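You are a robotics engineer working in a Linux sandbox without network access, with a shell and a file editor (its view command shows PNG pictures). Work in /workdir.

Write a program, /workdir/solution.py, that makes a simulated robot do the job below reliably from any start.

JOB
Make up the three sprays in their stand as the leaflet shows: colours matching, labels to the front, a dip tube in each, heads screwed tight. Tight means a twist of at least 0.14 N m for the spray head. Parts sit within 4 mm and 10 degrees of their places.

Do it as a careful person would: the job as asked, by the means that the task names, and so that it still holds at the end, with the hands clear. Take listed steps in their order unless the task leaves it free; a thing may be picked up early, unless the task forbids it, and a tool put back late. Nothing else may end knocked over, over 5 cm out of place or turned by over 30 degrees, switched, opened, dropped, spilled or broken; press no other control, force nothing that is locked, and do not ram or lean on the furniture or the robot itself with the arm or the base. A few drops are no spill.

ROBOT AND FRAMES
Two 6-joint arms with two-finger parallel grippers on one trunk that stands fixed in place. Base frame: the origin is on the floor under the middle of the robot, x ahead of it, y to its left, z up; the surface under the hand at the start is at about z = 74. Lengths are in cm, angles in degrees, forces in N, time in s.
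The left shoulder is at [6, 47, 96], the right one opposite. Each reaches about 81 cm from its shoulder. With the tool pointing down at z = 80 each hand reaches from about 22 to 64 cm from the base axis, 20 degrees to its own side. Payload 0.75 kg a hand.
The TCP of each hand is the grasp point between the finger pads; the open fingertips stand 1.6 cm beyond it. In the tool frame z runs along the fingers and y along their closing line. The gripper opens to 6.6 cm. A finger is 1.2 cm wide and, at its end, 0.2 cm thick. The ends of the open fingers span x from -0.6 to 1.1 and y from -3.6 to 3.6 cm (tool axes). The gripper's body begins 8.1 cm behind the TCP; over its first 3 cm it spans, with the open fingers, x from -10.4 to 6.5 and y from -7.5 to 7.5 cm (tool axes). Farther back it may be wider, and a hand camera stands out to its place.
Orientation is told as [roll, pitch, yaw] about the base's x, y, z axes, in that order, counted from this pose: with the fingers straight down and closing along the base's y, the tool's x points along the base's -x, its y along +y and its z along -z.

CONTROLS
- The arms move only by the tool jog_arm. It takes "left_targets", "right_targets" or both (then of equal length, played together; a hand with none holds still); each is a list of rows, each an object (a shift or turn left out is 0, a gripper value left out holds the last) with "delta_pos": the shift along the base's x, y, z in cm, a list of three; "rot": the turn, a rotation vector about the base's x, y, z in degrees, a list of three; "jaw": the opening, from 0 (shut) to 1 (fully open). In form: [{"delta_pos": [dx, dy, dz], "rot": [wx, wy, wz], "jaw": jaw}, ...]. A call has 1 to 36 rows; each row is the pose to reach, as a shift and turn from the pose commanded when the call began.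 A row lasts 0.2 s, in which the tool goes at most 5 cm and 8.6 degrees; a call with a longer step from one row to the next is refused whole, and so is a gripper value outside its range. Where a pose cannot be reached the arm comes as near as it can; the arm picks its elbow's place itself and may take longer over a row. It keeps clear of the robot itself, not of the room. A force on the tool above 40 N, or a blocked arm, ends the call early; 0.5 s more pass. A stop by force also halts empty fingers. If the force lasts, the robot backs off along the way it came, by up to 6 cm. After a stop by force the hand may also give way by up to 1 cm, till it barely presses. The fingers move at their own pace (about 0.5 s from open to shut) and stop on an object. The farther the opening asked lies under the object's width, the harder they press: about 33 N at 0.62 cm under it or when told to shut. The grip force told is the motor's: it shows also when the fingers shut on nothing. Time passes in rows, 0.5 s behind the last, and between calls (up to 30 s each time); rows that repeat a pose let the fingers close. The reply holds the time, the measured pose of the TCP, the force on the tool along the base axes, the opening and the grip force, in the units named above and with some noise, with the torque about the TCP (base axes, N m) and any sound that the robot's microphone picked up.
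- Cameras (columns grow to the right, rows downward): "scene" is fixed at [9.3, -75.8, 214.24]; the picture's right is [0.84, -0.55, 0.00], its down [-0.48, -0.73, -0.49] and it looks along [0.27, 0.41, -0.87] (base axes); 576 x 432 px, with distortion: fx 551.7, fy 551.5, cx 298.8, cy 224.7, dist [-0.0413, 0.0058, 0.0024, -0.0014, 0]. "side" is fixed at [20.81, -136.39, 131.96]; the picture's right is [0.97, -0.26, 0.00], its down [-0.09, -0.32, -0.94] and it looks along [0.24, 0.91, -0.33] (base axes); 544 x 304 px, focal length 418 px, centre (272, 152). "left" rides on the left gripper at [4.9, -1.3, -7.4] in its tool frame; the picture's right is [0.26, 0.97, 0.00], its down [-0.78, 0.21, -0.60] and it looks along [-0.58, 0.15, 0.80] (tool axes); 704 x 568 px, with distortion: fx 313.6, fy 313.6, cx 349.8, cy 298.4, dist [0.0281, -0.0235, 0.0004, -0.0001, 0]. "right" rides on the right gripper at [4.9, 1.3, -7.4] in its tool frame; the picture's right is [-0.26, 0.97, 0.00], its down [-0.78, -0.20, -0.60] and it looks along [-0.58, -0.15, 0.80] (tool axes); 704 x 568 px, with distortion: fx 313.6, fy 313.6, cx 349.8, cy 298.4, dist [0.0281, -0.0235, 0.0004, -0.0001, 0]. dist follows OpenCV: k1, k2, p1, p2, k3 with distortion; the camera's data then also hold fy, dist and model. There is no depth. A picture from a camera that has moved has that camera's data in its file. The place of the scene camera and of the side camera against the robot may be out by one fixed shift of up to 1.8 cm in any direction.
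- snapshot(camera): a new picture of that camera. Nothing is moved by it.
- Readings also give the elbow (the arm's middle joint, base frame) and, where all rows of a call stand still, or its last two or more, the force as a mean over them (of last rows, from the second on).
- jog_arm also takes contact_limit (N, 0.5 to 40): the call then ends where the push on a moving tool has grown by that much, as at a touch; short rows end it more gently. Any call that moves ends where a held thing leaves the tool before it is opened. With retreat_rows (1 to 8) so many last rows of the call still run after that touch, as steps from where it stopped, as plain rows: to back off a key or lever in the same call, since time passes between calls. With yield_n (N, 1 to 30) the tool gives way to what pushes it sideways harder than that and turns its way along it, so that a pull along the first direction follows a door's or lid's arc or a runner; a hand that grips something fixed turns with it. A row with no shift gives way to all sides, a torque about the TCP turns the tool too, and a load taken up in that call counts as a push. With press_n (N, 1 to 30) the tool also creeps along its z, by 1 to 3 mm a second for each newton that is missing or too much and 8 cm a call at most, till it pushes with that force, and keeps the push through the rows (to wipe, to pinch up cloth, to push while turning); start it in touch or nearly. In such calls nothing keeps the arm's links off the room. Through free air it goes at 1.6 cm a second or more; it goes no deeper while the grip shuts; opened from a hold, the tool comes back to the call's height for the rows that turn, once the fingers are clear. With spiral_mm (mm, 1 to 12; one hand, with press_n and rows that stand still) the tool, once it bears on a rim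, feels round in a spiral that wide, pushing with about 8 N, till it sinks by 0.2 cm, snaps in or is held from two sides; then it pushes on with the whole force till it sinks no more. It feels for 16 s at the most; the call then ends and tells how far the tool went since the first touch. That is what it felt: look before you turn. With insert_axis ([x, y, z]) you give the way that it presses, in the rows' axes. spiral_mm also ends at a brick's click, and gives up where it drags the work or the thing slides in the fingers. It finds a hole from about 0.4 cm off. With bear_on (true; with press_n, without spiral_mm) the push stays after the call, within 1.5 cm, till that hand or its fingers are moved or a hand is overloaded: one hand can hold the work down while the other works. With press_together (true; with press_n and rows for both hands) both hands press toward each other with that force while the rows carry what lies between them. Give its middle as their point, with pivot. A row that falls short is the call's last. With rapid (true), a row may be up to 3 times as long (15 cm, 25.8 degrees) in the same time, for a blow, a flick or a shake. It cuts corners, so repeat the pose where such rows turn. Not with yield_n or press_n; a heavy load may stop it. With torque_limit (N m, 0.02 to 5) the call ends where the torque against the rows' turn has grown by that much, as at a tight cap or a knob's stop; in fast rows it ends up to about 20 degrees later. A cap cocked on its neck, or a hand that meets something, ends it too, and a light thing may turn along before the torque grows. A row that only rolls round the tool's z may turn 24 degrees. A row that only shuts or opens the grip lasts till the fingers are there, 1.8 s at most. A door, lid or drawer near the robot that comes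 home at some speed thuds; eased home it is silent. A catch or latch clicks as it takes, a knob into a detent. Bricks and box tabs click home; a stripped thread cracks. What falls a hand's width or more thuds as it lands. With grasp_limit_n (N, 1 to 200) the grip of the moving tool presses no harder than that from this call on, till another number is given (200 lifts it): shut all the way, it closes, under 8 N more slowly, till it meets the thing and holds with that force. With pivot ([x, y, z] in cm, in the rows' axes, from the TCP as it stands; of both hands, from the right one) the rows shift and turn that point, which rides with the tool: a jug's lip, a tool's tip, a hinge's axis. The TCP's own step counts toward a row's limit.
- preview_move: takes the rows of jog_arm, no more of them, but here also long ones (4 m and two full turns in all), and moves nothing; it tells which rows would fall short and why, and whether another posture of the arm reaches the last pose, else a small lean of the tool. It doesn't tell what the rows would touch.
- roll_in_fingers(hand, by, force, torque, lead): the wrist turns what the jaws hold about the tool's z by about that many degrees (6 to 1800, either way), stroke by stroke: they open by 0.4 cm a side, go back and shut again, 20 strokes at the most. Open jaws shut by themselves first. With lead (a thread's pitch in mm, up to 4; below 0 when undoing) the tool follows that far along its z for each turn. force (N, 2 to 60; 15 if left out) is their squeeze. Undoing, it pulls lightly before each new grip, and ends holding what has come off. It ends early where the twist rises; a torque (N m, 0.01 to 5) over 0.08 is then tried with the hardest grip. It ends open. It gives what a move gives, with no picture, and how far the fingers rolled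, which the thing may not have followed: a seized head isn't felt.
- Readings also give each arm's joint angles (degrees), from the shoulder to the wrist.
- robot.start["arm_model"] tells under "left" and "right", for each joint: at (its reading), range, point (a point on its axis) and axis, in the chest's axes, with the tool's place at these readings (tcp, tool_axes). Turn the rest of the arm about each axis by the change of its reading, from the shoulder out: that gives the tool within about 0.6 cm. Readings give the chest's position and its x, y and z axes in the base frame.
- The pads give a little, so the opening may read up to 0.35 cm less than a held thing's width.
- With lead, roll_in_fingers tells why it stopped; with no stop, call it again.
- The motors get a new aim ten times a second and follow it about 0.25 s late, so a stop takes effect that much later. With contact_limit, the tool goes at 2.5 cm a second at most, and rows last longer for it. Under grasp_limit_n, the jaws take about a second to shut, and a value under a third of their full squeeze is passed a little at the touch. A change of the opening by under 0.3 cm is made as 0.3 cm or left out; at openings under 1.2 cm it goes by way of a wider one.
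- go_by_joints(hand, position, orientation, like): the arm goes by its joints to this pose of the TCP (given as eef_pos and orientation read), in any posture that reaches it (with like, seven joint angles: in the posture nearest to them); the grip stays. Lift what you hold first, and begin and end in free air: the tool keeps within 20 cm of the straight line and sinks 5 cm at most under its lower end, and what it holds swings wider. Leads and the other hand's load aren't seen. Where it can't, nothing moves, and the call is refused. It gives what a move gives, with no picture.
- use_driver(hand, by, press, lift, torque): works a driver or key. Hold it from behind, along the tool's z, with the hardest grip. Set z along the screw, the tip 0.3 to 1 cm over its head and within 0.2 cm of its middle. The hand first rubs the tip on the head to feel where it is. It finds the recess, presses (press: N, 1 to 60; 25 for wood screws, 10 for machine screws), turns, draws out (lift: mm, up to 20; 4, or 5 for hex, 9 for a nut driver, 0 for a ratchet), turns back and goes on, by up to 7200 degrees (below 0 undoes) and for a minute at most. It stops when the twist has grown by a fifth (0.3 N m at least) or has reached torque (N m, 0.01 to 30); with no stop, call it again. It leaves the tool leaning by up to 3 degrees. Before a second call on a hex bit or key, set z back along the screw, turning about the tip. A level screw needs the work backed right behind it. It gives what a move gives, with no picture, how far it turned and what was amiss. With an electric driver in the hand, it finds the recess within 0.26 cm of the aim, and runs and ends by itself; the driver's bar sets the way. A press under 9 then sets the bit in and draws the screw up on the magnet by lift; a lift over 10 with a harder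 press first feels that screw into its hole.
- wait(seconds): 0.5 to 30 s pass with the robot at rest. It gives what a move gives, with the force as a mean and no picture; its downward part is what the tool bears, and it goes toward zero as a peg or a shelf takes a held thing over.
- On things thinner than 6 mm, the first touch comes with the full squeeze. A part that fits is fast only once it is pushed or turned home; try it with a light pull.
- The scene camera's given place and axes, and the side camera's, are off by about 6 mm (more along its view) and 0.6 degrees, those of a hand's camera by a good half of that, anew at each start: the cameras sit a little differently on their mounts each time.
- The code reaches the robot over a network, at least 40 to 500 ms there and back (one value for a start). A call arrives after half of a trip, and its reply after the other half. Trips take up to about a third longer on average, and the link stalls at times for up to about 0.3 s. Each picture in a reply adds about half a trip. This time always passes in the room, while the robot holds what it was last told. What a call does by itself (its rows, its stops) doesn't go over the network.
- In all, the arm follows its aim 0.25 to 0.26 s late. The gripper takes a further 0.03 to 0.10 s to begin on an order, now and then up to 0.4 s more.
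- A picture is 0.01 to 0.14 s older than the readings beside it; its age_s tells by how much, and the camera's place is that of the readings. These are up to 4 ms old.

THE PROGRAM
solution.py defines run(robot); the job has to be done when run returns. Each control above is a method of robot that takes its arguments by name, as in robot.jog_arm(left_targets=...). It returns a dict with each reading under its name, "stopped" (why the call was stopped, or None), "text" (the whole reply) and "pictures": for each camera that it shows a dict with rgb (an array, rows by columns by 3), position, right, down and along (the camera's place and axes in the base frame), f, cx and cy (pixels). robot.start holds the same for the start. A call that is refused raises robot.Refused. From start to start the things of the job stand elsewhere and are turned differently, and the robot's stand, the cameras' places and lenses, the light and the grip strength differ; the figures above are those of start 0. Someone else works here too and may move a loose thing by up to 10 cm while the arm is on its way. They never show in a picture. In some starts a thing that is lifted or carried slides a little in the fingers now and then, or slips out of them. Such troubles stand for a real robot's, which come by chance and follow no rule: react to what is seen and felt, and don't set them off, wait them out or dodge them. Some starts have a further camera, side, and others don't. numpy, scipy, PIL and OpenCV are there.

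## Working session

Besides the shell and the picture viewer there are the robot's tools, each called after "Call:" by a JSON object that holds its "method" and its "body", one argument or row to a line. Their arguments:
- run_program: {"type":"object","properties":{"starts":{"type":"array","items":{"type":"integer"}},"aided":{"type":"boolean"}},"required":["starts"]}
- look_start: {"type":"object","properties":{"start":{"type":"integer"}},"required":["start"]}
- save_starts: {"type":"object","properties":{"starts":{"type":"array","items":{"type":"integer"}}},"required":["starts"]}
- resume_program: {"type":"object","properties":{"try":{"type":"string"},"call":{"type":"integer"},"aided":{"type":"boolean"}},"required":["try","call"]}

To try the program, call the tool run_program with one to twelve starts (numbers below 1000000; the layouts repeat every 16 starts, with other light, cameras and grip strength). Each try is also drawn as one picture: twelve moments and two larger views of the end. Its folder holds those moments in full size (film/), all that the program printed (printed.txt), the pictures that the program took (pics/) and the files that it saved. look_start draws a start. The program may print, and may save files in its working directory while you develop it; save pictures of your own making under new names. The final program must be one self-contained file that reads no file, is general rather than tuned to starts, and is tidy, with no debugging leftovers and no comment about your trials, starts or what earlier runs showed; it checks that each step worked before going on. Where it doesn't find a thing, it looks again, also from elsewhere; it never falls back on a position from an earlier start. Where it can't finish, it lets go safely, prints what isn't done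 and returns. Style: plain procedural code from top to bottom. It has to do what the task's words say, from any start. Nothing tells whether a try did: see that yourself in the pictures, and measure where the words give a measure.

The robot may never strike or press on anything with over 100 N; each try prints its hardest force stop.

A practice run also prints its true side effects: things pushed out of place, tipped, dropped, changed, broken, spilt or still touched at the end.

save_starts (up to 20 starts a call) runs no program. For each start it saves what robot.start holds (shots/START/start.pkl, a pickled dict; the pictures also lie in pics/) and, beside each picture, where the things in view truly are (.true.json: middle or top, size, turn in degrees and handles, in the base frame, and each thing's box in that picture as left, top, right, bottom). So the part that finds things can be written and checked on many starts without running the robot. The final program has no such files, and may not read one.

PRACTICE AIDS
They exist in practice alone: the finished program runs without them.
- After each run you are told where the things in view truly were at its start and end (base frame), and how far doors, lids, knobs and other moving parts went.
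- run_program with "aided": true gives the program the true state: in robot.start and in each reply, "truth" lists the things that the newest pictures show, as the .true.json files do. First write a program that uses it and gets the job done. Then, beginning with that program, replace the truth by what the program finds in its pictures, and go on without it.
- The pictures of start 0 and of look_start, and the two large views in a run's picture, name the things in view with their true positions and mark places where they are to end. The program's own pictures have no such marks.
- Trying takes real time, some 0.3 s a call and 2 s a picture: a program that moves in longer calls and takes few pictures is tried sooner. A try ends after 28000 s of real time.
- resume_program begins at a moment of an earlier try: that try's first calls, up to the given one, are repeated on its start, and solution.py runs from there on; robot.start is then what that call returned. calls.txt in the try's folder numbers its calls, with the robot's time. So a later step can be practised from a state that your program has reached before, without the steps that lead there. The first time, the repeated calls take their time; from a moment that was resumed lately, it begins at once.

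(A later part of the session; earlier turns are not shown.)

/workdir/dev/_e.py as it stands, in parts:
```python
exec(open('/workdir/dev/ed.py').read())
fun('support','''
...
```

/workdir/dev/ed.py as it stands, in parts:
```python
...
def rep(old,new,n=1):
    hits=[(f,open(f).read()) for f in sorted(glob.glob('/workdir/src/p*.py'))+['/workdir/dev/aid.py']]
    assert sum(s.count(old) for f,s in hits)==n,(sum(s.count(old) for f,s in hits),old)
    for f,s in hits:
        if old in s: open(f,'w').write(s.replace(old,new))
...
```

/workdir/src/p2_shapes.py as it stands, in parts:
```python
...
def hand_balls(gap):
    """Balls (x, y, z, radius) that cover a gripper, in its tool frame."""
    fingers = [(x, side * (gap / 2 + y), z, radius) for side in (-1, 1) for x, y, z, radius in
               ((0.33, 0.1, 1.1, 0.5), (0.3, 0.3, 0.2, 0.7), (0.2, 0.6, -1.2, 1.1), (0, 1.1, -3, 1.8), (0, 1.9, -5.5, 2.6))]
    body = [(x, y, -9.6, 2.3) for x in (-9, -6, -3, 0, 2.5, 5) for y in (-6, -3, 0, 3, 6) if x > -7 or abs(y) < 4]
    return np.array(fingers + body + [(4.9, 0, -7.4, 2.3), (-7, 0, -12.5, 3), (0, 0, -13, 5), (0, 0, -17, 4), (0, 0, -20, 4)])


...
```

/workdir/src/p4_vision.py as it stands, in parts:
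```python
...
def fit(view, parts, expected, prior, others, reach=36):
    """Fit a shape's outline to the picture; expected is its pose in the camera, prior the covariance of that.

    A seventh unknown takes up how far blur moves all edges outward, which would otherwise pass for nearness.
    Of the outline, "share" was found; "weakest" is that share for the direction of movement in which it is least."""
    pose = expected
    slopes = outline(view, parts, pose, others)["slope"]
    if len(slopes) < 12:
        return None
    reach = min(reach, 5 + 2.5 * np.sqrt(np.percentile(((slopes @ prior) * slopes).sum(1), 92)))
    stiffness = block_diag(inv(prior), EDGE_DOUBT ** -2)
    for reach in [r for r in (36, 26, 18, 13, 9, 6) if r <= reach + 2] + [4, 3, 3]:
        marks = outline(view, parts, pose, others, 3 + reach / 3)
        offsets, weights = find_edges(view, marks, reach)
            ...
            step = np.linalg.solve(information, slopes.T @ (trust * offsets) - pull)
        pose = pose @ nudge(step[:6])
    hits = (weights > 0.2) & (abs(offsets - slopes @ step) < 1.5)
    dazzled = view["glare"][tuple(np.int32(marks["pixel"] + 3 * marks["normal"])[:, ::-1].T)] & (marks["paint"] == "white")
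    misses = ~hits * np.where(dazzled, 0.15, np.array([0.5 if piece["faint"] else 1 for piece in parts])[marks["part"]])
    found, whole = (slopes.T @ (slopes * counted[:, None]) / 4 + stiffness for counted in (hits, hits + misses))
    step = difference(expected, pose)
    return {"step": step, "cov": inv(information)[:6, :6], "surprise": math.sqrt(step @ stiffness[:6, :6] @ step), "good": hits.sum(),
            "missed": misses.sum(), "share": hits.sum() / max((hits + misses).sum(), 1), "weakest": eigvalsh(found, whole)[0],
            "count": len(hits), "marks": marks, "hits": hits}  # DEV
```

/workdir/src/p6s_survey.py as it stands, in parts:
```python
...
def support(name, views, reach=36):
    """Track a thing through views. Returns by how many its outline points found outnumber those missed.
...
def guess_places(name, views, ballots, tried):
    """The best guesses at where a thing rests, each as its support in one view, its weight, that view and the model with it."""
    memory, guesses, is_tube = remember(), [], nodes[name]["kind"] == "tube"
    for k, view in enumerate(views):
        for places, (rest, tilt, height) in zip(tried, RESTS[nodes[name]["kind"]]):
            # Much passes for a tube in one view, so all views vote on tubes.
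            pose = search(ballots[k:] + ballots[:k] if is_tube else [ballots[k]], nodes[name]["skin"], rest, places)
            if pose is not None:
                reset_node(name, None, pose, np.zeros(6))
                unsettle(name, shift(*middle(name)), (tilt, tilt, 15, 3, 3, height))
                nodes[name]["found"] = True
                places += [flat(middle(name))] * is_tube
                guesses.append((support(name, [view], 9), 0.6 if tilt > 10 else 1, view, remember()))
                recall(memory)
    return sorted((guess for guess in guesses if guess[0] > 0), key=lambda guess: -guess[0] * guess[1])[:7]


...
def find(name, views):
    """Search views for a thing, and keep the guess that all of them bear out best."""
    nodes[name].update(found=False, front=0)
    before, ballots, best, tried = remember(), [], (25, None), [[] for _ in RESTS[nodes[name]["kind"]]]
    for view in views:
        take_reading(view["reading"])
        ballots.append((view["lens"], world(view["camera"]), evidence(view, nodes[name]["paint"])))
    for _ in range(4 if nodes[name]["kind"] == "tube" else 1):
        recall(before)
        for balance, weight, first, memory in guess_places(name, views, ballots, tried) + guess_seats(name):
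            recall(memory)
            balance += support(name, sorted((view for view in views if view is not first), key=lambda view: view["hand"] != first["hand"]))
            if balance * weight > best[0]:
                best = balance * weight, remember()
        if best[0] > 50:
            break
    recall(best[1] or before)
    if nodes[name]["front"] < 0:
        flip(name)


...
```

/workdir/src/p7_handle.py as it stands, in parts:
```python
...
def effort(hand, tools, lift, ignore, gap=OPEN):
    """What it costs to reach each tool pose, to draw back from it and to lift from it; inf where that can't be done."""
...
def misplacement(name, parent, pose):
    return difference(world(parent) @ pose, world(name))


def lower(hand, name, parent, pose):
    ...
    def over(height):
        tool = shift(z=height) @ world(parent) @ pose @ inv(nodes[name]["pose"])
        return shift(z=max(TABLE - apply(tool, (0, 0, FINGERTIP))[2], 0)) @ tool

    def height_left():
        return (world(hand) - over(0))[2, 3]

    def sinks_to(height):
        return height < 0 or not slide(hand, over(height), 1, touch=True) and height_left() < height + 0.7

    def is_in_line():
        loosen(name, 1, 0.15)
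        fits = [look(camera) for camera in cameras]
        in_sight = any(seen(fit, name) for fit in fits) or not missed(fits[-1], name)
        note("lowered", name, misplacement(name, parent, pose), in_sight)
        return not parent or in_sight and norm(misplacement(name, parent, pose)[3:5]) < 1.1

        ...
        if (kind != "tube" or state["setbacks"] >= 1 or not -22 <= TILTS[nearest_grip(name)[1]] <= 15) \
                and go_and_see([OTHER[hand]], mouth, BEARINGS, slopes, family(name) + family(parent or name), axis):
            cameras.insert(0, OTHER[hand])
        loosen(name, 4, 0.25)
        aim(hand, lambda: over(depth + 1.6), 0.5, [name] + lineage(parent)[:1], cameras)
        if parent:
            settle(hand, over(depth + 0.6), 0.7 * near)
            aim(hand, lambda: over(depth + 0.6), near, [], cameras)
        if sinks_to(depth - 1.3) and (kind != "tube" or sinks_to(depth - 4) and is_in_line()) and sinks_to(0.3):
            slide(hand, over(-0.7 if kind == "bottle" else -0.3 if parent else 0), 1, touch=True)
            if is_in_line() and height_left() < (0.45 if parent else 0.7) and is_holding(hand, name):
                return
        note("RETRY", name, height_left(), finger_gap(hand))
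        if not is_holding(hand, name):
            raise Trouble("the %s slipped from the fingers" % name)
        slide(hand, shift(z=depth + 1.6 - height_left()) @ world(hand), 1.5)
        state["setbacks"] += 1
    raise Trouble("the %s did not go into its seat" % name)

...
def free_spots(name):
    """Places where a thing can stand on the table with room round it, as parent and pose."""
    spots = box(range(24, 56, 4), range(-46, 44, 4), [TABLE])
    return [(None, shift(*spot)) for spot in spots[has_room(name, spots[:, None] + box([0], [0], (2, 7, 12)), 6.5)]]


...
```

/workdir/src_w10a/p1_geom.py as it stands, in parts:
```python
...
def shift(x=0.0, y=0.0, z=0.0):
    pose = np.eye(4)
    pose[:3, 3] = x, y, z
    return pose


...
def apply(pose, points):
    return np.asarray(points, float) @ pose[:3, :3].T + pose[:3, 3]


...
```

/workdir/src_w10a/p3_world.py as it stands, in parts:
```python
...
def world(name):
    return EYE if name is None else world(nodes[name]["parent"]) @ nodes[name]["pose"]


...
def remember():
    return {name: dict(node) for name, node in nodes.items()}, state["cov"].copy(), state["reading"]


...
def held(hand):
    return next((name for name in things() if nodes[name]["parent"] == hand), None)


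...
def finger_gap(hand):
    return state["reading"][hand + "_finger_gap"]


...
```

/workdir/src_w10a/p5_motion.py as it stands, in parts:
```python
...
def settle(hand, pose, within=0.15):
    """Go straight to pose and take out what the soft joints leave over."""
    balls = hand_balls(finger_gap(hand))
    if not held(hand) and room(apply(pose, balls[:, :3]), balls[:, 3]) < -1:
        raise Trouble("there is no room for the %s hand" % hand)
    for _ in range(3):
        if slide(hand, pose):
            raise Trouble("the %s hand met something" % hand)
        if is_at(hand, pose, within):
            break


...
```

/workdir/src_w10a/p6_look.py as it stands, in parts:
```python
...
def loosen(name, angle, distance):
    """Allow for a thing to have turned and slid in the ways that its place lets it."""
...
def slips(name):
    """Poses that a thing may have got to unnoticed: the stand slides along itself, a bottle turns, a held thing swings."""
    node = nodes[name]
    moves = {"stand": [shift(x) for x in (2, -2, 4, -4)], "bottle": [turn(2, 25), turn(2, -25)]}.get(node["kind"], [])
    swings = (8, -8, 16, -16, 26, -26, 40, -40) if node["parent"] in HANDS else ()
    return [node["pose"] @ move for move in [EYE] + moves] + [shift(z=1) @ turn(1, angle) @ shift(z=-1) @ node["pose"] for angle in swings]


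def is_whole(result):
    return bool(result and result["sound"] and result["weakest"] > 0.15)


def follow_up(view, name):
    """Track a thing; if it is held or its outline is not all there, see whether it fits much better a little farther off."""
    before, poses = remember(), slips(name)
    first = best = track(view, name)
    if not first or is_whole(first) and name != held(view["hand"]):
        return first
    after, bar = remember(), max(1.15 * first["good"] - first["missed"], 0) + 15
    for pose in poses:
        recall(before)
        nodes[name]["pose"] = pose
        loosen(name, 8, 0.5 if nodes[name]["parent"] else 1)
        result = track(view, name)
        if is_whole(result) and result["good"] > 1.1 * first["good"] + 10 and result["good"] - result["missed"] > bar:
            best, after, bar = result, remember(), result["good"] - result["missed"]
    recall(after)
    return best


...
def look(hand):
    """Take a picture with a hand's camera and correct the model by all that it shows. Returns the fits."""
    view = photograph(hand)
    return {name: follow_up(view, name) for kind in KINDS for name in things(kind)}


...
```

```bash
cd /workdir && cat src/p8_job.py dev/aid.py
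```

```text
# ---------------------------------------------------------------- drawing the stand closer
# The heads are screwed on from straight above by the right hand, and the tubes come from the left one,
# so every pocket has to be within the right hand's reach and one of them within the left hand's too.

# Places on the table are complex numbers here: the stand is its middle and the direction from blue to pink.

POCKETS = np.array([-PITCH, 0, PITCH])
FOOTPRINT = np.r_[np.linspace(-15.8, 15.8, 10) - 4j, np.linspace(-15.8, 15.8, 10) + 4j, -15.8, 15.8]
WAYS = np.exp(1j * np.radians(np.arange(0, 360, 15)))
LENGTHS = np.arange(0, 25, 2.0)


def stand_place():
    return flat(world("stand")[:3, 3]), flat(world("stand")[:3, 0])


def stand_poses(middles, alongs):
    poses = turn(2, np.angle(alongs, deg=True))
    poses[..., :3, 3] = np.stack([middles.real, middles.imag, np.full(middles.shape, TABLE)], -1)
    return poses


def overreach(middles, alongs):
    """By how much a stand lies beyond easy reach."""
    left, right = (abs(np.multiply.outer(POCKETS, alongs) + middles - flat(SHOULDER[hand])) for hand in HANDS)
    return np.max([right.max(0) - 53.5, 28 - right.min(0), left.min(0) - 56], 0).clip(0)


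def pulls(middles, alongs, free):
    """Where stands go when pulled by a pocket, by stand, pocket, way and length, and whether they stay on the bare table.

    Pulled at an end, a stand trails behind the hand like a cart; pulled in the middle, it keeps its direction."""
    pockets = POCKETS[:, None, None]
    along, trail = alongs[:, None, None] + 0 * pockets[..., 0] * WAYS, []
    for _ in LENGTHS:
        trail.append(along)
        for _ in range(2):
            along = along + np.sign(pockets[..., 0]) * WAYS / 21
            along = along / abs(along)
    trail = np.stack(trail, -1)
    hitches = middles[:, None, None, None] + pockets * trail[..., :1] + WAYS[:, None] * LENGTHS
    points = (hitches - pockets * trail)[..., None] + trail[..., None] * FOOTPRINT - flat(CELLS[0])
    spare = ndimage.map_coordinates(free, [points.real, points.imag], order=1)
    good = (spare >= np.minimum(spare[..., :1, :] - 0.4 + 0.1 * LENGTHS[:, None], 1.5)).all(-1)
    good &= (np.sign(pockets) * WAYS[:, None] / trail).real > -0.3
    return hitches - pockets * trail, trail, hitches, np.logical_and.accumulate(good, -1)


def pull_grips(pocket):
    return shift(POCKETS[pocket]) @ grips("stand")[HOLDS["stand"]["fits"]]


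def pull_efforts(poses, good):
    """The cost of the pulls of one stand, by pocket, way, length, hand and grip."""
    costs = np.full((*good.shape, 2, 22), np.inf)
    for pocket, side in itertools.product(range(3), range(2)):
        options, hand = pull_grips(pocket), HANDS[side]
        fit_to_begin = np.isfinite(effort(hand, poses[pocket, 0, 0] @ options, 0, []))
        chosen = good[pocket, :, :, None] & fit_to_begin
        tools = (poses[pocket, :, :, None] @ options)[chosen]
        costs[pocket, :, :, side][chosen] = effort(hand, tools, 0, ["stand"]) + 3 * ramp(np.nan_to_num(posture(hand, tools)[:, 2]), 70, 30)
    return np.maximum.accumulate(costs, 2) + np.tile(TILTS[:11] / 30, 2) ** 2


def plan_pull():
    """The first of up to three pulls that bring the stand within reach, and the overreach that is left after all."""
    balls = np.vstack([apply(world(name), nodes[name]["balls"][:, :3]) for name in things() if "stand" not in lineage(name)] + [[0, 0, 99]])
    from_things = cdist(CELLS[:, :2], balls[::3, :2]).min(1).reshape(CHART_SIZE)
    free = np.minimum(state["free"], from_things - 1)
    middles, alongs = (np.array([number]) for number in stand_place())
    spent, firsts, best = np.zeros(1), None, (4 * overreach(middles, alongs)[0], None, middles[0], alongs[0])
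    for _ in range(3):
        middles, alongs, hitches, good = pulls(middles, alongs, free)
        if firsts is None:
            poses = stand_poses(middles[0], alongs[0])
            efforts = pull_efforts(poses, good[0])
            costs, firsts = efforts.min((-1, -2))[None], np.arange(good.size)
        else:
            far = np.min([np.maximum.accumulate(abs(hitches - flat(SHOULDER[hand])), -1) for hand in HANDS], 0)
            near = np.minimum.accumulate(from_things[cells_at(np.stack([hitches.real, hitches.imag], -1))], -1)
            costs = np.where(good & (far < 64), 1 + 5 * ramp(far, 52, 64) + 4 * ramp(near, 12, 5), np.inf)
            firsts = np.repeat(firsts, good[0].size)
        costs = costs + spent[:, None, None, None] + 3 + LENGTHS * np.array([0.12, 0.25, 0.12])[:, None, None]
        kept = (np.isfinite(costs) & (LENGTHS > 2)).ravel()
        if not kept.any():
            break
        middles, alongs, spent, firsts = (values.ravel()[kept] for values in (middles, alongs, costs, firsts))
        beyond = overreach(middles, alongs)
        k = (spent + 4 * beyond).argmin()
        if spent[k] + 4 * beyond[k] < best[0]:
            best = spent[k] + 4 * beyond[k], firsts[k], middles[k], alongs[k]
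        order = np.argsort(spent + 0.5 * beyond)
        rounded = np.rint([middles.real / 2.5, middles.imag / 2.5, np.angle(alongs, deg=True) / 10])[:, order]
        order = order[np.sort(np.unique(rounded, axis=1, return_index=True)[1])[:200]]
        middles, alongs, spent, firsts = middles[order], alongs[order], spent[order], firsts[order]
    plan = {"cost": best[0], "left": overreach(*best[2:]), "end": best[2:], "path": None}
    if best[1] is not None:
        pocket, way, length = np.unravel_index(best[1], poses.shape[:3])
        side, grip = divmod(efforts[pocket, way, length].argmin(), 22)
        plan.update(hand=HANDS[side], grip=pull_grips(pocket)[grip], pocket=pocket, path=poses[pocket, way, :length + 1])
    return plan


def pull(hand, grip, pocket, path):
    """Draw the stand along a path by one of its pockets; the soft arm trails, so it aims ahead by what it falls short."""
    grasp(hand, "stand", "stand", grip)
    hitch, in_hand = np.array([POCKETS[pocket], 0, 0, 1]), inv(world(hand)) @ world("stand")
    tools, lead = path @ inv(path[0]) @ world(hand), np.zeros(3)
    for poses in [tools[1:]] + [tools[-1:]] * 3:
        stop = follow(hand, shift(*lead) @ poses, 0.7, touch=True)
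        short = (tools[-1] - world(hand))[:3, 3] * (1, 1, 0)
        note("pulled", short, state["reading"][hand + "_ft_force"], finger_gap(hand), stop)
        lead += short
        if stop or norm(short) < 0.8 or norm(lead) > 6 or not is_holding(hand, "stand"):
            break
    reached = world(hand) @ in_hand @ hitch
    pose = path[norm(path @ hitch - reached, axis=1).argmin()]
    relax(hand)
    set_fingers(hand, OPEN)
    reset_node("stand", None, shift(*(reached - pose @ hitch)[:2]) @ pose, np.zeros(6))
    unsettle("stand", world("stand") @ shift(POCKETS[pocket]), (0.1, 0.1, 4, 1.2, 0.4, 0.03))
    draw_back(hand)
    go_and_see([hand], apply(world("stand"), (0, 0, 2)), range(0, 360, 30), (50, 65), ["stand"])
    if not seen(look(hand), "stand"):
        raise Trouble("the stand is not where it was pulled to")


def draw_stand_closer():
    """Make one pull, or clear a bottle out of the stand's way. Returns whether anything could be done."""
    plan = plan_pull()
    if in_hand():
        return plan["path"] is not None and set_aside(in_hand()[0])
    loose = [name for name in things("bottle") if not nodes[name]["parent"]]
    loose.sort(key=lambda name: abs(flat(middle(name)) - stand_place()[0]))
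    for names in [[name] for name in loose] + [loose] if plan["left"] > 1 else []:
        memory = remember()
        for name in names:
            nodes[name]["found"] = False
        without = plan_pull()
        recall(memory)
        if without["cost"] < plan["cost"] - 5 and without["path"] is not None:
            poses = np.array([*without["path"], stand_poses(*without["end"])])
            swept = flat(poses[:, None, :3, 3]) + flat(poses[:, None, :3, 0]) * FOOTPRINT
            leg = plan_aside(names[0], swept.ravel())
            if leg[0] < LAST_RESORT:
                carry(names[0], leg)
                return True
    if plan["path"] is not None:
        note("pull", plan["hand"], plan["pocket"], len(plan["path"]), plan["path"][0][:2, 3], "to", plan["path"][-1][:2, 3],
             "yaw %.0f cost %.1f left %.1f tilt %.0f" % (heading(plan["path"][-1][:3, 0]), plan["cost"], plan["left"], lean(-plan["grip"][:3, 2])))
        pull(plan["hand"], plan["grip"], plan["pocket"], plan["path"])
    return plan["path"] is not None


# ---------------------------------------------------------------- the job

def read_front(name):
    """Look at a face of a bottle or of the stand until it is clear which one is its front."""
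    for _ in range(3):
        if abs(nodes[name]["front"]) < 0.5 and nodes[name]["parent"] not in HANDS:
            pose = world(name)
            upright = lean(pose[:3, 2]) < 45
            bearings = heading(pose[:3, 1]) + np.add.outer((0, 180), (-35, -18, 0, 18, 35)).ravel() + state["chance"].uniform(-8, 8)
            hand = go_and_see(HANDS, apply(pose, (0, 0, 6)), bearings, (25, 35, 45) if upright else (55, 70), family(name))
            if hand and missed(look(hand), name):
                raise Trouble("the %s is not where it was" % name)
    if nodes[name]["front"] < 0:
        flip(name)


def in_hand():
    return [held(hand) for hand in HANDS if held(hand)]


def set_aside(name):
    """Stand a held thing on the table. Returns whether there was a place for it."""
    leg = plan_aside(name, stand_place()[0] + stand_place()[1] * FOOTPRINT)
    if np.isfinite(leg[0]):
        carry(name, leg)
    return np.isfinite(leg[0])


def bottle_is_set(name):
    return name in things() and nodes[name]["parent"] == "stand" and (nodes[name]["pose"][0, 0] * nodes[name]["front"] >= 0 or has_tube(name))


def has_tube(bottle):
    return any(nodes[name]["parent"] == bottle for name in things("tube"))


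def head_is_set(name):
    """Whether a head is on its thread, or sits on its bottle turned as it has to be when the screwing begins."""
    node = nodes[name]
    return node["parent"] == node["colour"] + " bottle" and (node["turned"] != 0 or abs(difference(HEAD_START, node["pose"])[2]) < 5)


def open_moves():
    """The things that may be put into a seat now, with these seats: bottles, then tubes, then heads, from the right."""
    bottles = sorted(things("bottle"), key=lambda name: -norm(apply(world("stand"), seats(name)[0][1][:3, 3]) - SHOULDER["left"]))
    moves = [(name, *seats(name)[0]) for name in bottles if not bottle_is_set(name)]
    for k, bottle in enumerate(bottles):
        if not moves and not has_tube(bottle):
            moves = [(name, bottle, TUBE_SEAT) for name in things("tube") if nodes[name]["parent"] not in bottles[:k]]
    heads = [(nodes[bottle]["colour"] + " head", bottle, HEAD_START) for bottle in bottles]
    return moves or [move for move in heads if not (head_is_set(move[0]) and nodes[move[0]]["tight"])]


def next_step():
    """Do the next thing that the job needs. Returns False when nothing is left."""
    if lost():
        raise Trouble("the %s is not to be seen" % lost()[0])
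    read_front("stand")
    moves = open_moves()
    if not moves:
        return False
    if overreach(*stand_place()) > 2 and draw_stand_closer():
        return True
    moves = [move for move in moves if move[0] in in_hand() or not in_hand()]
    if not moves:
        return set_aside(in_hand()[0])
    legs = {}
    for name, parent, pose in moves:
        kind = nodes[name]["kind"]
        if kind == "head" and head_is_set(name):
            tighten(name)
            return True
        if kind == "bottle":
            read_front(name)
        legs[name] = plan_carry(name, parent, pose)
        if kind != "tube" and legs[name][0] < LAST_RESORT:
            break
    carry(*min(legs.items(), key=lambda item: item[1][0]))
    return True


def get_clear():
    """After trouble: keep what is still held, forget what has slipped, and draw the empty hands back."""
    take_reading(state["robot"].wait(seconds=0.5))
    for hand in HANDS:
        if held(hand) and not is_holding(hand, held(hand)):
            nodes[held(hand)].update(found=False, parent=None)
        if not held(hand) and finger_gap(hand) < 6.4:
            set_fingers(hand, OPEN)
        if not held(hand) and world(hand)[2, 3] < 98 and clearance(hand, joints(hand), hand_balls(OPEN), alone=True) < 2.5:
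            draw_back(hand)


def put_down(name):
    """Lower a held thing onto a free part of the table, just as it hangs, and let go."""
    hand, balls = nodes[name]["parent"], nodes[name]["balls"]
    foot = (*middle(name)[:2], (apply(world(name), balls[:, :3])[:, 2] - balls[:, 3]).min())
    tools = np.array([spot @ inv(shift(*foot)) @ world(hand) for _, spot in free_spots(name)]).reshape(-1, 4, 4)
    costs = effort(hand, tools, 3, [name]) + norm((tools - world(hand))[:, :3, 3], axis=1) / 10
    if not np.isfinite(costs).any():
        raise Trouble("there is no room to put the %s down" % name)
    travel(hand, shift(z=3) @ tools[costs.argmin()])
    slide(hand, tools[costs.argmin()], 1, touch=True)
    release(hand, name, None)


def not_done():
    faults = []
    for colour in COLOURS:
        bottle, head = colour + " bottle", colour + " head"
        if not bottle_is_set(bottle):
            faults.append("the %s is not in its pocket with its label to the front" % bottle)
        if not has_tube(bottle):
            faults.append("the %s has no dip tube" % bottle)
        if head not in things() or not head_is_set(head) or not nodes[head]["tight"]:
            faults.append("the %s is not screwed tight" % head)
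        elif head_error(head) > 10:
            faults.append("the %s is turned from its place" % head)
    return faults


def work(robot):
    add_thing("stand", "stand")
    for k, colour in enumerate(COLOURS):
        add_thing(colour + " bottle", "bottle", colour)
        add_thing(colour + " head", "head", colour)
        add_thing("dip tube %d" % (k + 1), "tube")
    troubles = (Trouble, robot.Refused, np.linalg.LinAlgError)
    steps = in_a_row = 0
    for _ in range(30):
        try:
            get_clear()
            # A grip with which nothing works is given up.
            if in_a_row in (4, 7) and in_hand():
                put_down(in_hand()[0])
            survey()
            before = steps
            while steps < 80 and next_step():
                steps, in_a_row = steps + 1, 0
                state["setbacks"] /= 2
            if steps == before:
                break
        except troubles as trouble:
            note("TROUBLE", trouble)
            state["setbacks"] += 1
            in_a_row += 1
            if in_a_row > 10:
                break
    for hand in HANDS:
        try:
            get_clear()
            if held(hand):
                put_down(held(hand))
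            park(hand)
        except troubles as trouble:
            note("TROUBLE", trouble)
    faults = not_done()
    print("Not done: " + "; ".join(faults) + "." if faults else "The three sprays are made up.")


# ---- development aids
import pickle, time, traceback, zlib
np.set_printoptions(precision=2, suppress=True, linewidth=200)
LOG=[]; NOTES=[]; CALLS=[]
def P(p,o=(0,0,0)): return shift(*p)@turn(2,o[2])@turn(1,o[1])@turn(0,o[0])@DOWN
def save():
    [pickle.dump(LOG[k:k+150],open('log%d.pkl'%(k//150),'wb')) for k in range(0,len(LOG),150)]; pickle.dump(CALLS,open('calls.pkl','wb')); open('notes.txt','w').write('\n'.join(NOTES)+'\n')
def tpose(t):
    M=shift(t['centre'][0],t['centre'][1],t['foot_top_z'][0])@turn(2,t['yaw'])
    return M@shift(0.83) if t['name']=='spray head' else M
KIND={'spray stand':'stand','refill bottle':'bottle','dip tube':'tube','spray head':'head'}
def note(*a):
    s='c%s t%.0f '%(getattr(state['robot'],'n',0),state['reading']['time_s'])+' '.join(map(str,a)); NOTES.append(s)
    if a[0]=='TROUBLE': print(s[:150]); NOTES.append(traceback.format_exc(limit=-6))
    if a[0] in('lowered','placed') and state.get('truth'): NOTES.append('        '+terr(a[1]))
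    if state.get('echo'): print(s)
def snap_model(): return dict(nodes={n:{k:v for k,v in d.items() if k not in('parts','balls','skin')}|({'tints':np.median(d['tints'],0)[None].repeat(300,0)} if 'tints' in d else {}) for n,d in nodes.items()},cov=state['cov'].copy(),slack=dict(state['slack']),more={k:state[k] for k in('heights','free','setbacks') if k in state})
class Spy:
    """logs the pictures with the model as it stood before each"""
    def __init__(s,robot): s.r=robot; s.start=robot.start; s.Refused=robot.Refused; s.n=0
    def __getattr__(s,k):
        def f(**a):
            r=getattr(s.r,k)(**a); s.n+=1
            if r.get('truth') is not None: state['truth']=r['truth']
            CALLS.append((s.n,k,{q:(v if not q.endswith('targets') else (len(v),v[-1])) for q,v in a.items()},{q:v for q,v in r.items() if q not in('pictures','text','truth')}))
            if 'out of reach' in r['text']: note('REACH',[l[:400] for l in r['text'].split('\n') if 'out of reach' in l])
            if r.get('stopped'): note('STOP',r['stopped'][:150])
            for l in r['text'].split('\n'):
                if any(w in l for w in('thud','crack','click','heard','sound')): note('SOUND',l[:150])
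            if k=='snapshot':
                pic=dict(r['pictures'][a['camera']]); pic['jpg']=cv2.imencode('.jpg',pic.pop('rgb')[...,::-1],[cv2.IMWRITE_JPEG_QUALITY,93,cv2.IMWRITE_JPEG_SAMPLING_FACTOR,cv2.IMWRITE_JPEG_SAMPLING_FACTOR_444])[1]
                f=__import__('sys')._getframe(); tag=[]
                while f and f.f_code.co_name!='run': tag.append(f.f_code.co_name); f=f.f_back
                LOG.append(dict(tag='<'.join(t for t in tag if t not in('f','photograph','look','<listcomp>','work','next_step','go','carry')),cam=a['camera'],pic=pic,read={k:v for k,v in state['reading'].items() if k not in('pictures','arm_model')},truth=r.get('truth'),model=snap_model(),call=s.n))
            return r
        return f
_look=look
def look(h):
    F=_look(h); LOG[-1]['fits']={n:(f['count'],round(float(f['share']),2),round(f['surprise'],1)) for n,f in F.items() if f}
    NOTES.append('   #%d c%d %s %s: '%(len(LOG)-1,LOG[-1]['call'],h[0],LOG[-1]['tag'])+' '.join('%s(%d %.2f %.1f)'%(''.join(w[0] for w in n.split()),*f) for n,f in LOG[-1]['fits'].items()))
    return F
def go(robot): work(robot)
def run(robot):
    begin(Spy(robot)); t0=time.process_time()
    try: go(state['robot'])
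    except Exception as e:
        traceback.print_exc(limit=-4); NOTES.append(traceback.format_exc())
    finally: print('end t%.0f cpu%.0f calls%d pics%d'%(state['reading']['time_s'],time.process_time()-t0,state['robot'].n,len(LOG))); LOG.append(dict(tag='end',cam=None,model=snap_model())); save()
def terr(n):
    T=[t for t in state['truth'] if KIND.get(t['name'])==nodes[n]['kind']]
    if not T: return 'no truth'
    mid={'stand':(0,0,2.1),'bottle':(0,0,7.1),'tube':(0,0,7.2),'head':(-.83,0,3.5)}[nodes[n]['kind']]; c=apply(world(n),mid)
    t=min(T,key=lambda t:norm(c-t['centre'])); return 'true %s y%s t%s z%s | est-true %s y%.1f t%.1f'%(t['centre'],t['yaw'],t['tilt'],t['foot_top_z'],c-t['centre'],wrap(heading(world(n)[:3,0])-t['yaw']),lean(world(n)[:3,2]))
```

```bash
cd /workdir && cat dev/ed.py dev/tb.sh dev/tb2.py dev/rp.sh; ls dev runs | head -100; cat dev/off.py
```

```text
import glob
def rep(old,new,n=1):
    hits=[(f,open(f).read()) for f in sorted(glob.glob('/workdir/src/p*.py'))+['/workdir/dev/aid.py']]
    assert sum(s.count(old) for f,s in hits)==n,(sum(s.count(old) for f,s in hits),old)
    for f,s in hits:
        if old in s: open(f,'w').write(s.replace(old,new))
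def fun(name,new):
    """replace a whole top-level function"""
    import re
    for f in sorted(glob.glob('/workdir/src/p*.py')):
        s=open(f).read(); m=re.search(r'^def %s\(.*?(?=\n\n\n|\n*\Z)'%name,s,re.S|re.M)
        if m: open(f,'w').write(s[:m.start()]+new.strip('\n')+s[m.end():]); return
    assert 0,name
#!/bin/bash
cd /workdir; export OMP_NUM_THREADS=1 OPENBLAS_NUM_THREADS=1
python3 dev/tb.py 0 2 $1 > /tmp/t0.txt 2>&1 & python3 dev/tb.py 1 2 $1 > /tmp/t1.txt 2>&1; wait; cat /tmp/t[01].txt | grep -v '] $'; cat /tmp/t[01].txt | awk '{s+=$3} END{print NR, s/NR}'
exec(open('/workdir/dev/off.py').read())
A=sys.argv[:]; sys.argv[0]='x'; exec(open('/workdir/dev/rp.py').read().split('\n',2)[2])
ims=[]
for f in sorted(glob.glob('/workdir/dev/tb/*%s*.pkl'%A[1])):
    D=pickle.load(open(f,'rb')); restore(D); V=[]; B=[]
    for l in D['L']: take_reading(l['read']); v=make_view(l['cam'],pic(l)); V.append(v); B.append((v['lens'],world(v['camera']),evidence(v,'white')))
    b=[e for e in (cerr(n,D['truth']) for n in things('bottle')) if e is not None]; b=np.mean(b,0)[:3]
    n='dip tube 1'; M=remember(); print(f)
    for c in sorted({tuple(t['centre']) for t in D['truth'] if t['name']=='dip tube'}):
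        pose=shift(c[0]+b[0],c[1]+b[1],TABLE+.8); recall(M); reset_node(n,None,pose,(1,1,15,.5,.5,.1)); nodes[n]['found']=True; O=[]
        for v in V:
            take_reading(v['reading']); r=track(v,n,9); O.append(r and '%d/%d w%.2f'%(r['good'],r['missed'],r['weakest']))
            if r and len(A)>2: ims.append(cropfit(v,r,3,200,260))
        print(c,np.array([coverage(x,nodes[n]['skin'],pose[None])[0] for x in B]).round(),O)
if ims:
    while len(ims)%8: ims.append(ims[0]*0)
    cv2.imwrite('/workdir/m.png',np.vstack([np.hstack(ims[k:k+8]) for k in range(0,len(ims),8)])[...,::-1])
#!/bin/bash
cd /workdir; export OMP_NUM_THREADS=1 OPENBLAS_NUM_THREADS=1
R=($(cd runs; ls -d ${2:-021}_start*)); H=$((${#R[@]}/2))
python3 dev/rp.py /tmp/$1_a.pkl ${R[@]:0:$H} & python3 dev/rp.py /tmp/$1_b.pkl ${R[@]:$H}; wait
python3 - <<F
import pickle,numpy as np
np.set_printoptions(precision=2,suppress=True)
R=pickle.load(open('/tmp/$1_a.pkl','rb'))+pickle.load(open('/tmp/$1_b.pkl','rb'))
for h in('bottle','body','tube','head'):
    S=[r for r in R if r[4]==h and np.isfinite(r[5][0])]; e=np.array([np.hypot(*r[5][:2]) for r in S]); z=np.array([r[5][2] for r in S])
    if S: print(h,len(S),'xy',np.percentile(e,[50,90,100]),'z',np.percentile(z,[0,10,50,90,100]),'yaw',np.percentile([abs(r[5][3])*1e3 for r in S],[50,90,97,100]),' '.join('%s:%d-%d(%.2f)'%(S[k][0][9:],S[k][1],S[k][2],e[k]) for k in np.argsort(-e)[:6]))
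F
dev:
X.pkl
_e.py
_l.py
_r.py
_t.py
a1.py
a2.py
a3.py
a4.py
a5.py
a6.py
a7.py
aid.py
alt.py
b1.py
ba1.py
ba2.py
ba3.py
ba4.py
ba5.py
base0.py
base1.py
c.py
calbottle.py
calfinger.py
calhead.py
calstand.py
cmp.py
d1.py
d2.py
d3.py
d4.py
d5.py
d6.py
d7.py
e1.py
e2.py
e3.py
e4.py
e5.py
e6.py
e7.py
e8.py
ed.py
err.pkl
fu.py
h.py
ht.py
kin.py
lab1.py
lay.py
lm.py
mk.sh
ml.py
mock.py
models0.py
mont.py
n.sh
off.py
p.py
r1.py
res.py
rp.py
rp.sh
rs.py
shp.py
slips.py
sv.py
sv1.py
sv2.py
sw.py
sw.sh
t1.py
tb
tb.py
tb.sh
tb0.py
tb2.py
trk.py
v.py
vis0.py
w_0.pkl
w_1.pkl
w_10.pkl
w_11.pkl
w_12.pkl
w_13.pkl
w_14.pkl
w_15.pkl
w_2.pkl
w_3.pkl
w_4.pkl
w_5.pkl
w_6.pkl
w_7.pkl
w_8.pkl
w_9.pkl
white.pkl
ws.py
"""offline loading of the solution's parts"""
import sys,glob,pickle,os
sys.path.insert(0,'/workdir/dev')
from lm import mont
for f in sorted(glob.glob('/workdir/src/p*.py'))+['/workdir/dev/aid.py']: exec(compile(open(f).read(),f,'exec'),globals())
class Fake:
    n=0
    class Refused(Exception): pass
    def __init__(s,start): s.start=start
def loadrun(d):
    return sum((pickle.load(open(f,'rb')) for f in sorted(glob.glob('/workdir/runs/'+d+'/log*.pkl'))),[])
def pic(l):
    p=dict(l['pic'])
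    if 'jpg' in p: p['rgb']=np.ascontiguousarray(cv2.imdecode(p['jpg'],1)[...,::-1])
    return p
def beginlog(L):
    st=dict(L[0]['read']); st['pictures']={}
    base=L[0]['read']
    for h in HANDS:
        l=[l for l in L if l['cam']==h][0]; p=dict(l['pic'])
        Q=lambda r: np.array(r[h+'_joint angles'])[[0,1,3,4,5,6]]
        C=forward(h,Q(base))@inv(forward(h,Q(l['read'])))@camera_pose(p)
        p.update(position=C[:3,3],right=C[:3,0],down=C[:3,1],along=C[:3,2]); st['pictures'][h]=p
    begin(Fake(st))
_SH={}
def restore(l):
    """the model as it stood before log entry l"""
    M=l['model']; nodes.clear(); nodes.update({n:dict(d) for n,d in M['nodes'].items()}); state.update(setbacks=0); state.update(M.get('more',{}))
    state.update(robot=Fake(None),cov=M['cov'].copy(),slack=dict(M['slack']),chance=np.random.default_rng(0),truth=l.get('truth'))
    if 'read' in l: state['reading']=l['read']
    for n,d in nodes.items():
        if 'kind' in d:
            k=d['kind'],d['colour']
            for q,v in dict(laid=0,turned=0.,way=1,tight=False,undone=False).items(): d.setdefault(q,v)
            if k not in _SH: p=shape_of(*k); _SH[k]=p,shape_balls(p),shape_skin(p[:-2 if k[0]=='tube' else None],d['paint'])
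            d['parts'],d['balls'],d['skin']=_SH[k]
def drawfits(view,fs,sc=1,gain=1.2,polys=()):
    im=cv2.resize((255*np.clip(view['image']/255.,0,1)**(1/gain)).astype(np.uint8),None,fx=sc,fy=sc,interpolation=cv2.INTER_CUBIC)
    for p in polys: cv2.polylines(im,[np.int32((p+.5)*sc)],True,(0,255,255))
    for f in fs:
        if f is None: continue
        for p,g in zip(f['marks']['pixel'],f['hits']):
            p=(p+.5)*sc-.5; cv2.circle(im,(int(round(p[0])),int(round(p[1]))),1,(255,255,0) if g else (255,0,0),-1)
    return im
def cropfit(view,f,sc=2,w=400,h=400,fs=None):
    S=f['marks']['pixel']; c=((S.max(0)+S.min(0))/2).astype(int); im=np.pad(drawfits(view,fs or [f],sc),((h,h),(w,w),(0,0)))
    return im[sc*c[1]+h//2:sc*c[1]+h*3//2,sc*c[0]+w//2:sc*c[0]+w*3//2][::-1,::-1]
def addall():
    add_thing('stand','stand')
    for k,c in enumerate(COLOURS): add_thing(c+' bottle','bottle',c); add_thing(c+' head','head',c); add_thing('dip tube %d'%(k+1),'tube')
```

```bash
cd /workdir && cat dev/rp.py dev/tb.py; ls runs | tail -50; du -sh runs; df -h . | tail -1
```

```text
"""replay of the aiming at seats: python3 dev/rp.py out run..."""
exec(open('/workdir/dev/off.py').read())
if os.environ.get('X'): exec(os.environ['X'])
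def cerr(n,truth):
    T=[t for t in truth or [] if KIND.get(t['name'])==nodes[n]['kind']]
    mid={'stand':(0,0,2.1),'bottle':(0,0,7.1),'tube':(0,0,7.2),'head':(-.83,0,3.5)}[nodes[n]['kind']]; c=apply(world(n),mid)
    e=min([np.r_[c-t['centre'],wrap(2*(heading(world(n)[:3,0])-t['yaw']))/2e3] for t in T],key=norm,default=np.full(3,9.)); return e if norm(e)<4.5 else None
def sequences(L):
    for i,l in enumerate(L):
        if l['tag'].startswith('pick'):
            j=i+1
            if not L[j]['tag'].startswith('lower'): continue
            while L[j+1]['tag'].startswith('aim<lower'):
                a,b=L[j]['read'],L[j+1]['read']; h=l['cam']
                if j>i+4 and b[h+'_eef_pos'][2]>a[h+'_eef_pos'][2]+0.5: break
                j+=1
            if j>i+1: yield i,j
def replay(L,i,j,verbose=False):
    restore(L[i]); h=L[i]['cam']; n=held(h); first=True; e=ep=None
    for k in range(i,j+1):
        l=L[k]; take_reading(l['read'])
        if l['tag'].startswith('aim') and L[k-1]['cam']==h:
            if first: loosen(n,4,0.25); first=False
            add_doubt(n,(0.3,0.3,0.3,0.04,0.04,0.04))
        v=make_view(l['cam'],pic(l))
        par=min([m for m in things() if m!=n and nodes[m]['kind']==('stand' if nodes[n]['kind']=='bottle' else 'bottle')],key=lambda m:abs(flat(middle(m)-middle(n))))
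        F={m:follow_up(v,m) for kind in KINDS for m in things(kind) if m in(n,par,'stand')}
        a,b=cerr(n,l['truth']),cerr(par,l['truth'])
        e=a if a is not None else e; ep=b if b is not None else ep
        if verbose: print(k,l['cam'],{m:(f['count'],round(float(f['share']),2),round(f['surprise'],1),round(float(f.get('weakest',1)),2)) for m,f in F.items() if f},a,b)
        if verbose is not True and verbose: verbose(k,v,F)
    return n,nodes[n]['hold'],(e-ep if e is not None and ep is not None else np.full(4,np.nan)),abs(flat(middle(par)-middle(n)))
if sys.argv[0].endswith('rp.py'):
    R=[]
    for r in sys.argv[2:]:
        L=loadrun(r)
        for i,j in sequences(L): R.append((r,i,j,*replay(L,i,j),len({l['cam'] for l in L[i:j+1]})))
    pickle.dump(R,open(sys.argv[1],'wb'))
"""tube finding on cached surveys: python3 dev/tb.py k n [pattern]"""
exec(open('/workdir/dev/off.py').read())
A=sys.argv[:]; sys.argv[0]='x'; exec(open('/workdir/dev/rp.py').read().split('\n',2)[2])
for f in sorted(glob.glob('/workdir/dev/tb/*%s*.pkl'%(A[3] if len(A)>3 else '')))[int(A[1])::int(A[2])]:
    D=pickle.load(open(f,'rb')); restore(D); V=[]
    for l in D['L']: take_reading(l['read']); V.append(make_view(l['cam'],pic(l)))
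    t0=time.time()
    for k in '123': find('dip tube '+k,V)
    b=[e for e in (cerr(n,D['truth']) for n in things('bottle')) if e is not None]; b=np.mean(b,0)[:3]
    E=[cerr(n,D['truth']) for n in things('tube')]; E=[9 if e is None else norm(e[:3]-b) for e in E]
    print(os.path.basename(f),len(E),'%.0fs'%(time.time()-t0),np.array(E),'BAD %s'%[(middle(n),int(lean(world(n)[:3,2]))) for n in things('tube')] if len(E)<3 or max(E)>1 else '',flush=True)
017_start49
017_start50
017_start51
017_start52
017_start53
017_start54
017_start55
017_start56
017_start57
017_start58
017_start59
018_start56
019_start55
020_start55
021_start60
021_start61
021_start62
021_start63
021_start67
021_start68
021_start69
021_start70
021_start73
021_start74
021_start85
021_start89
022_start100
022_start101
022_start102
022_start104
022_start105
022_start106
022_start107
022_start108
022_start110
022_start111
022_start96
022_start99
023_start112
023_start113
023_start114
023_start115
023_start116
023_start117
023_start118
023_start119
023_start120
023_start121
023_start122
023_start123
6.3G	runs
/dev/vda        252G  7.9G   74G  10% /
```

```bash
cd /workdir && cp -r src src_w11a && cat > /tmp/e.py <<'EOF'
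exec(open('/workdir/dev/ed.py').read())
rep('''                guesses.append((support(name, [view], 9), 0.6 if tilt > 10 else 1, view, remember()))
''','''                weight = (0.6 if tilt > 10 else 1) * (0.5 if is_tube and tilt > 1 and "hold" not in nodes[name] else 1)
                guesses.append((support(name, [view], 9), weight, view, remember()))
''')
rep('''    if not first or is_whole(first) and name != held(view["hand"]):''','''    if not first or is_whole(first) and (name != held(view["hand"]) or first["missed"] < 5):''')
rep('''Track a thing; if it is held or its outline is not all there, see''','''Track a thing; if its outline is not all there, see''')
rep('(8, -8, 16, -16, 26, -26, 40, -40)','(8, -8, 16, -16, 26, -26, 40, -40, 55, -55, 70, -70)')
rep('''        if is_whole(result) and result["good"] > 1.1''','''        if is_whole(result) and not result["patchy"] and result["good"] > 1.1''')
rep('''"weakest": eigvalsh(found, whole)[0],
''','''"weakest": eigvalsh(found, whole)[0],
            "patchy": (np.bincount(marks["part"], 1 - 10.0 * hits) >= 12).any(),
''')
rep('''    Of the outline, "share" was found; "weakest" is that share for the direction of movement in which it is least."""''','''    Of the outline, "share" was found; "weakest" is that share for the direction of movement in which it is least.
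    A fit is "patchy" if next to nothing of one part was found."""''')
rep('''    def is_in_line():
''','''    def is_in_line(level):
''')
rep('''norm(misplacement(name, parent, pose)[3:5]) < 1.1''','''norm(apply(inv(world(parent) @ pose) @ world(name), (0, 0, level))[:2]) < 1.1''')
rep('sinks_to(depth - 4) and is_in_line())','sinks_to(depth - 4) and is_in_line(0))')
rep('if is_in_line() and height_left()','if is_in_line(depth) and height_left()')
rep('''    """Go straight to pose and take out what the soft joints leave over."""
    balls = hand_balls(finger_gap(hand))
''','''    """Go straight to pose, though not into the table, and take out what the soft joints leave over."""
    balls = hand_balls(finger_gap(hand))
    pose = shift(z=(TABLE - 0.1 + balls[:, 3] - apply(pose, balls[:, :3])[:, 2]).max(initial=0)) @ pose
''')
rep('''            nodes[held(hand)].update(found=False, parent=None)
''','''            nodes[held(hand)].update(found=False, parent=None)
        if held(hand):
            loosen(held(hand), 4, 0.25)
            look(hand)
''')
rep('''    tools = np.array([spot @ inv(shift(*foot)) @ world(hand) for _, spot in free_spots(name)]).reshape(-1, 4, 4)
    costs = effort(hand, tools, 3, [name]) + norm((tools - world(hand))[:, :3, 3], axis=1) / 10
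''','''    spots = np.array([spot for _, spot in free_spots(name)]).reshape(-1, 4, 4)
    tools = spots @ inv(shift(*foot)) @ world(hand)
    costs = effort(hand, tools, 3, [name]) + norm((tools - world(hand))[:, :3, 3], axis=1) / 20 + abs(spots[:, 0, 3] - 40) / 4
''')
EOF
python3 /tmp/e.py && (time dev/tb.sh) 2>&1 | tail -20
```

```text
023_start119_0.pkl 2 42s [0.08 0.13] BAD [(array([43.13, 24.48, 86.33]), 0), (array([43.43, 17.14, 86.33]), 0)]
023_start119_8.pkl 3 50s [0.14 9.   0.1 ] BAD [(array([43.08, 24.47, 86.33]), 0), (array([ 53.36, -20.16,  75.28]), 84), (array([43.37, 17.08, 86.33]), 0)]
44 12.7955

real	5m18.793s
user	9m28.877s
sys	0m1.265s
```

```bash
cd /workdir && cat > /tmp/e.py <<'EOF'
exec(open('/workdir/dev/ed.py').read())
rep('''                weight = (0.6 if tilt > 10 else 1) * (0.5 if is_tube and tilt > 1 and "hold" not in nodes[name] else 1)
                guesses.append((support(name, [view], 9), weight, view, remember()))
''','''                guesses.append((support(name, [view], 9), 0.6 if tilt > 10 else 1, view, remember()))
''')
rep('''    before, ballots, best, tried = remember(), [], (25, None), [[] for _ in RESTS[nodes[name]["kind"]]]
''','''    before, ballots, best, kind = remember(), [], (25, None), nodes[name]["kind"]
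    # A tube that no hand has taken from its socket is sought upright only, at first.
    tried = [[] for _ in RESTS[kind][:1 if kind == "tube" and "hold" not in nodes[name] and state["setbacks"] < 4 else None]]
''')
rep('''    for _ in range(4 if nodes[name]["kind"] == "tube" else 1):''','''    for _ in range(4 if kind == "tube" else 1):''')
EOF
python3 /tmp/e.py && (time dev/tb.sh) 2>&1 | tail -20; python3 dev/tb2.py 119_0 v
```

```text
023_start119_0.pkl 2 29s [0.08 0.13] BAD [(array([43.13, 24.48, 86.33]), 0), (array([43.43, 17.14, 86.33]), 0)]
023_start119_8.pkl 2 29s [0.14 0.1 ] BAD [(array([43.1 , 24.5 , 86.33]), 0), (array([43.4 , 17.06, 86.33]), 0)]
44 9.63636

real	3m55.970s
user	7m15.301s
sys	0m1.031s
/workdir/dev/tb/023_start119_0.pkl
(43.3, 24.3, 82.0) [191. 398. 278. 423. -28.   0.   0.   0.] ['27/1 w0.86', '31/1 w0.95', '14/3 w0.55', '31/0 w0.94', '18/4 w0.58', None, None, None]
(43.4, 16.8, 82.0) [-107.    0.   -8.  579.  -66.    0.    0.    0.] ['20/1 w0.81', None, '10/3 w0.39', '10/3 w0.46', '13/7 w0.52', None, None, None]
(43.8, 9.6, 82.0) [   1.    0.    3.   88. -106.    0.    0.    0.] ['11/5 w0.39', None, '1/5 w0.14', '8/2 w0.35', '23/4 w0.79', None, None, None]
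```

View /workdir/m.png

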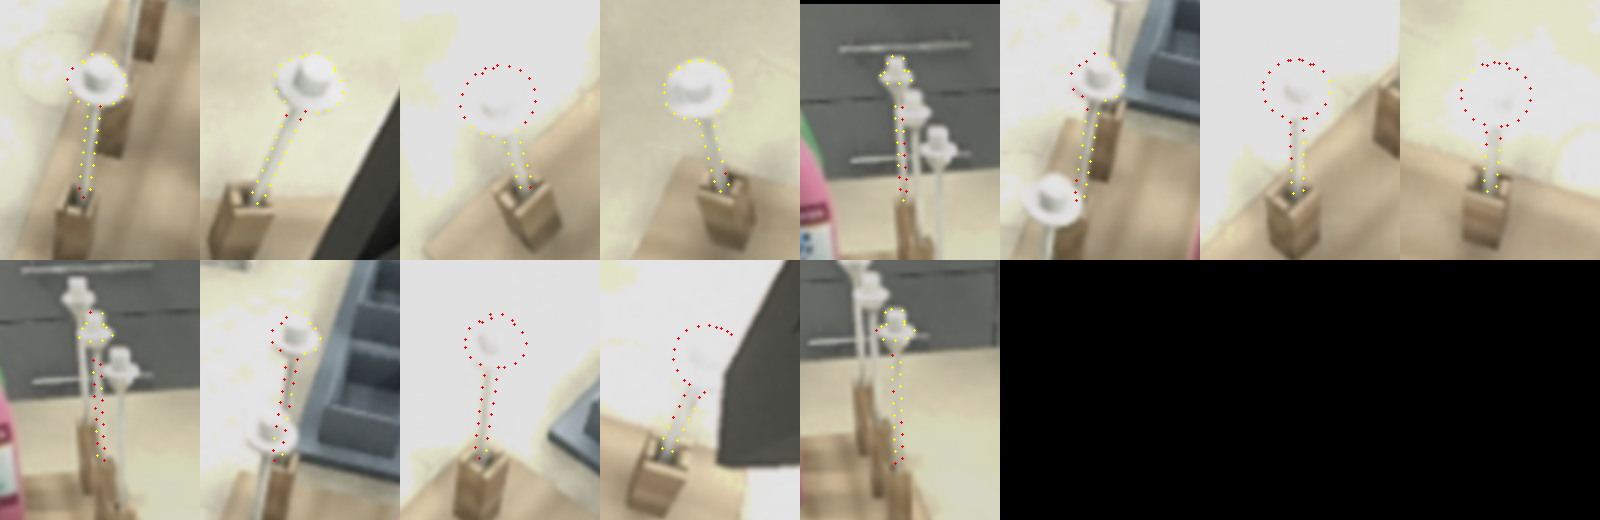

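```bash
cd /workdir && grep -n -B6 TROUBLE runs/023_start123/notes.txt | cut -c1-220 | head -30; cat dev/v.py; cat dev/n.sh
```

```text
10-   #13 c53 r aim<grasp<pull<draw_stand_closer: s(218 0.77 2.9)
11-c55 t108 pulled [-0.44  1.12  0.  ] [7.7, 2.6, -4.2] 5.12 None
12-c56 t110 pulled [-0.29  0.57  0.  ] [-8.3, -28.7, 2.5] 5.04 None
13-   #14 c62 r pull<draw_stand_closer: s(405 0.96 1.8)
14-c62 t118 carry blue bottle left bottle to None [44. -2.] cost 7.7 tilt -22
15-   #15 c66 l aim<grasp<pick: s(109 0.75 0.7) bb(156 0.53 0.8) pb(51 0.96 1.4) bh(22 0.90 0.2) gh(14 0.80 0.3) ph(15 0.93 0.1) dt3(120 0.79 1.1)
16:c66 t132 TROUBLE the blue bottle is not where it was
"""python3 dev/v.py run idx[:name] ...  -> m.png with fits"""
exec(open('/workdir/dev/off.py').read())
def redo(L,i):
    l=L[i]; restore(l); v=make_view(l['cam'],pic(l)); return v,{n:follow_up(v,n) for k in KINDS for n in things(k)}
if sys.argv[0].endswith('v.py'):
    ims=[]; L=None
    for a in sys.argv[1:]:
        if 'start' in a: L=loadrun(a); continue
        i,*n=a.split(':'); v,F=redo(L,int(i))
        print(i,L[int(i)]['tag'],{k:(f['count'],round(f['share'],2),round(f['surprise'],1)) for k,f in F.items() if f})
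        if n:
            n=[k for k in F if ''.join(w[0] for w in k.split())==n[0] or k[-1]==n[0]][0]; ims.append(cropfit(v,F[n],2,640,560,list(F.values())))
        else: ims.append(drawfits(v,F.values())[4:564,32:672][::-1,::-1])
    while len(ims)%2 and len(ims)>1: ims.append(ims[0]*0)
    cv2.imwrite('/workdir/m.png',(np.vstack([np.hstack(ims[k:k+2]) for k in range(0,len(ims),2)]))[...,::-1])
#!/bin/bash
grep -v '^    [a-z~^]\|^Traceback\|^<run_path\|^$\|^ *[~^]*$' /workdir/runs/$1/notes.txt | sed 's/  File "solution.py", line [0-9]*, in /   in /' | awk '/^   in /{printf "%s", $2"<"; p=1; next} p{print ""; p=0} {print}'
```

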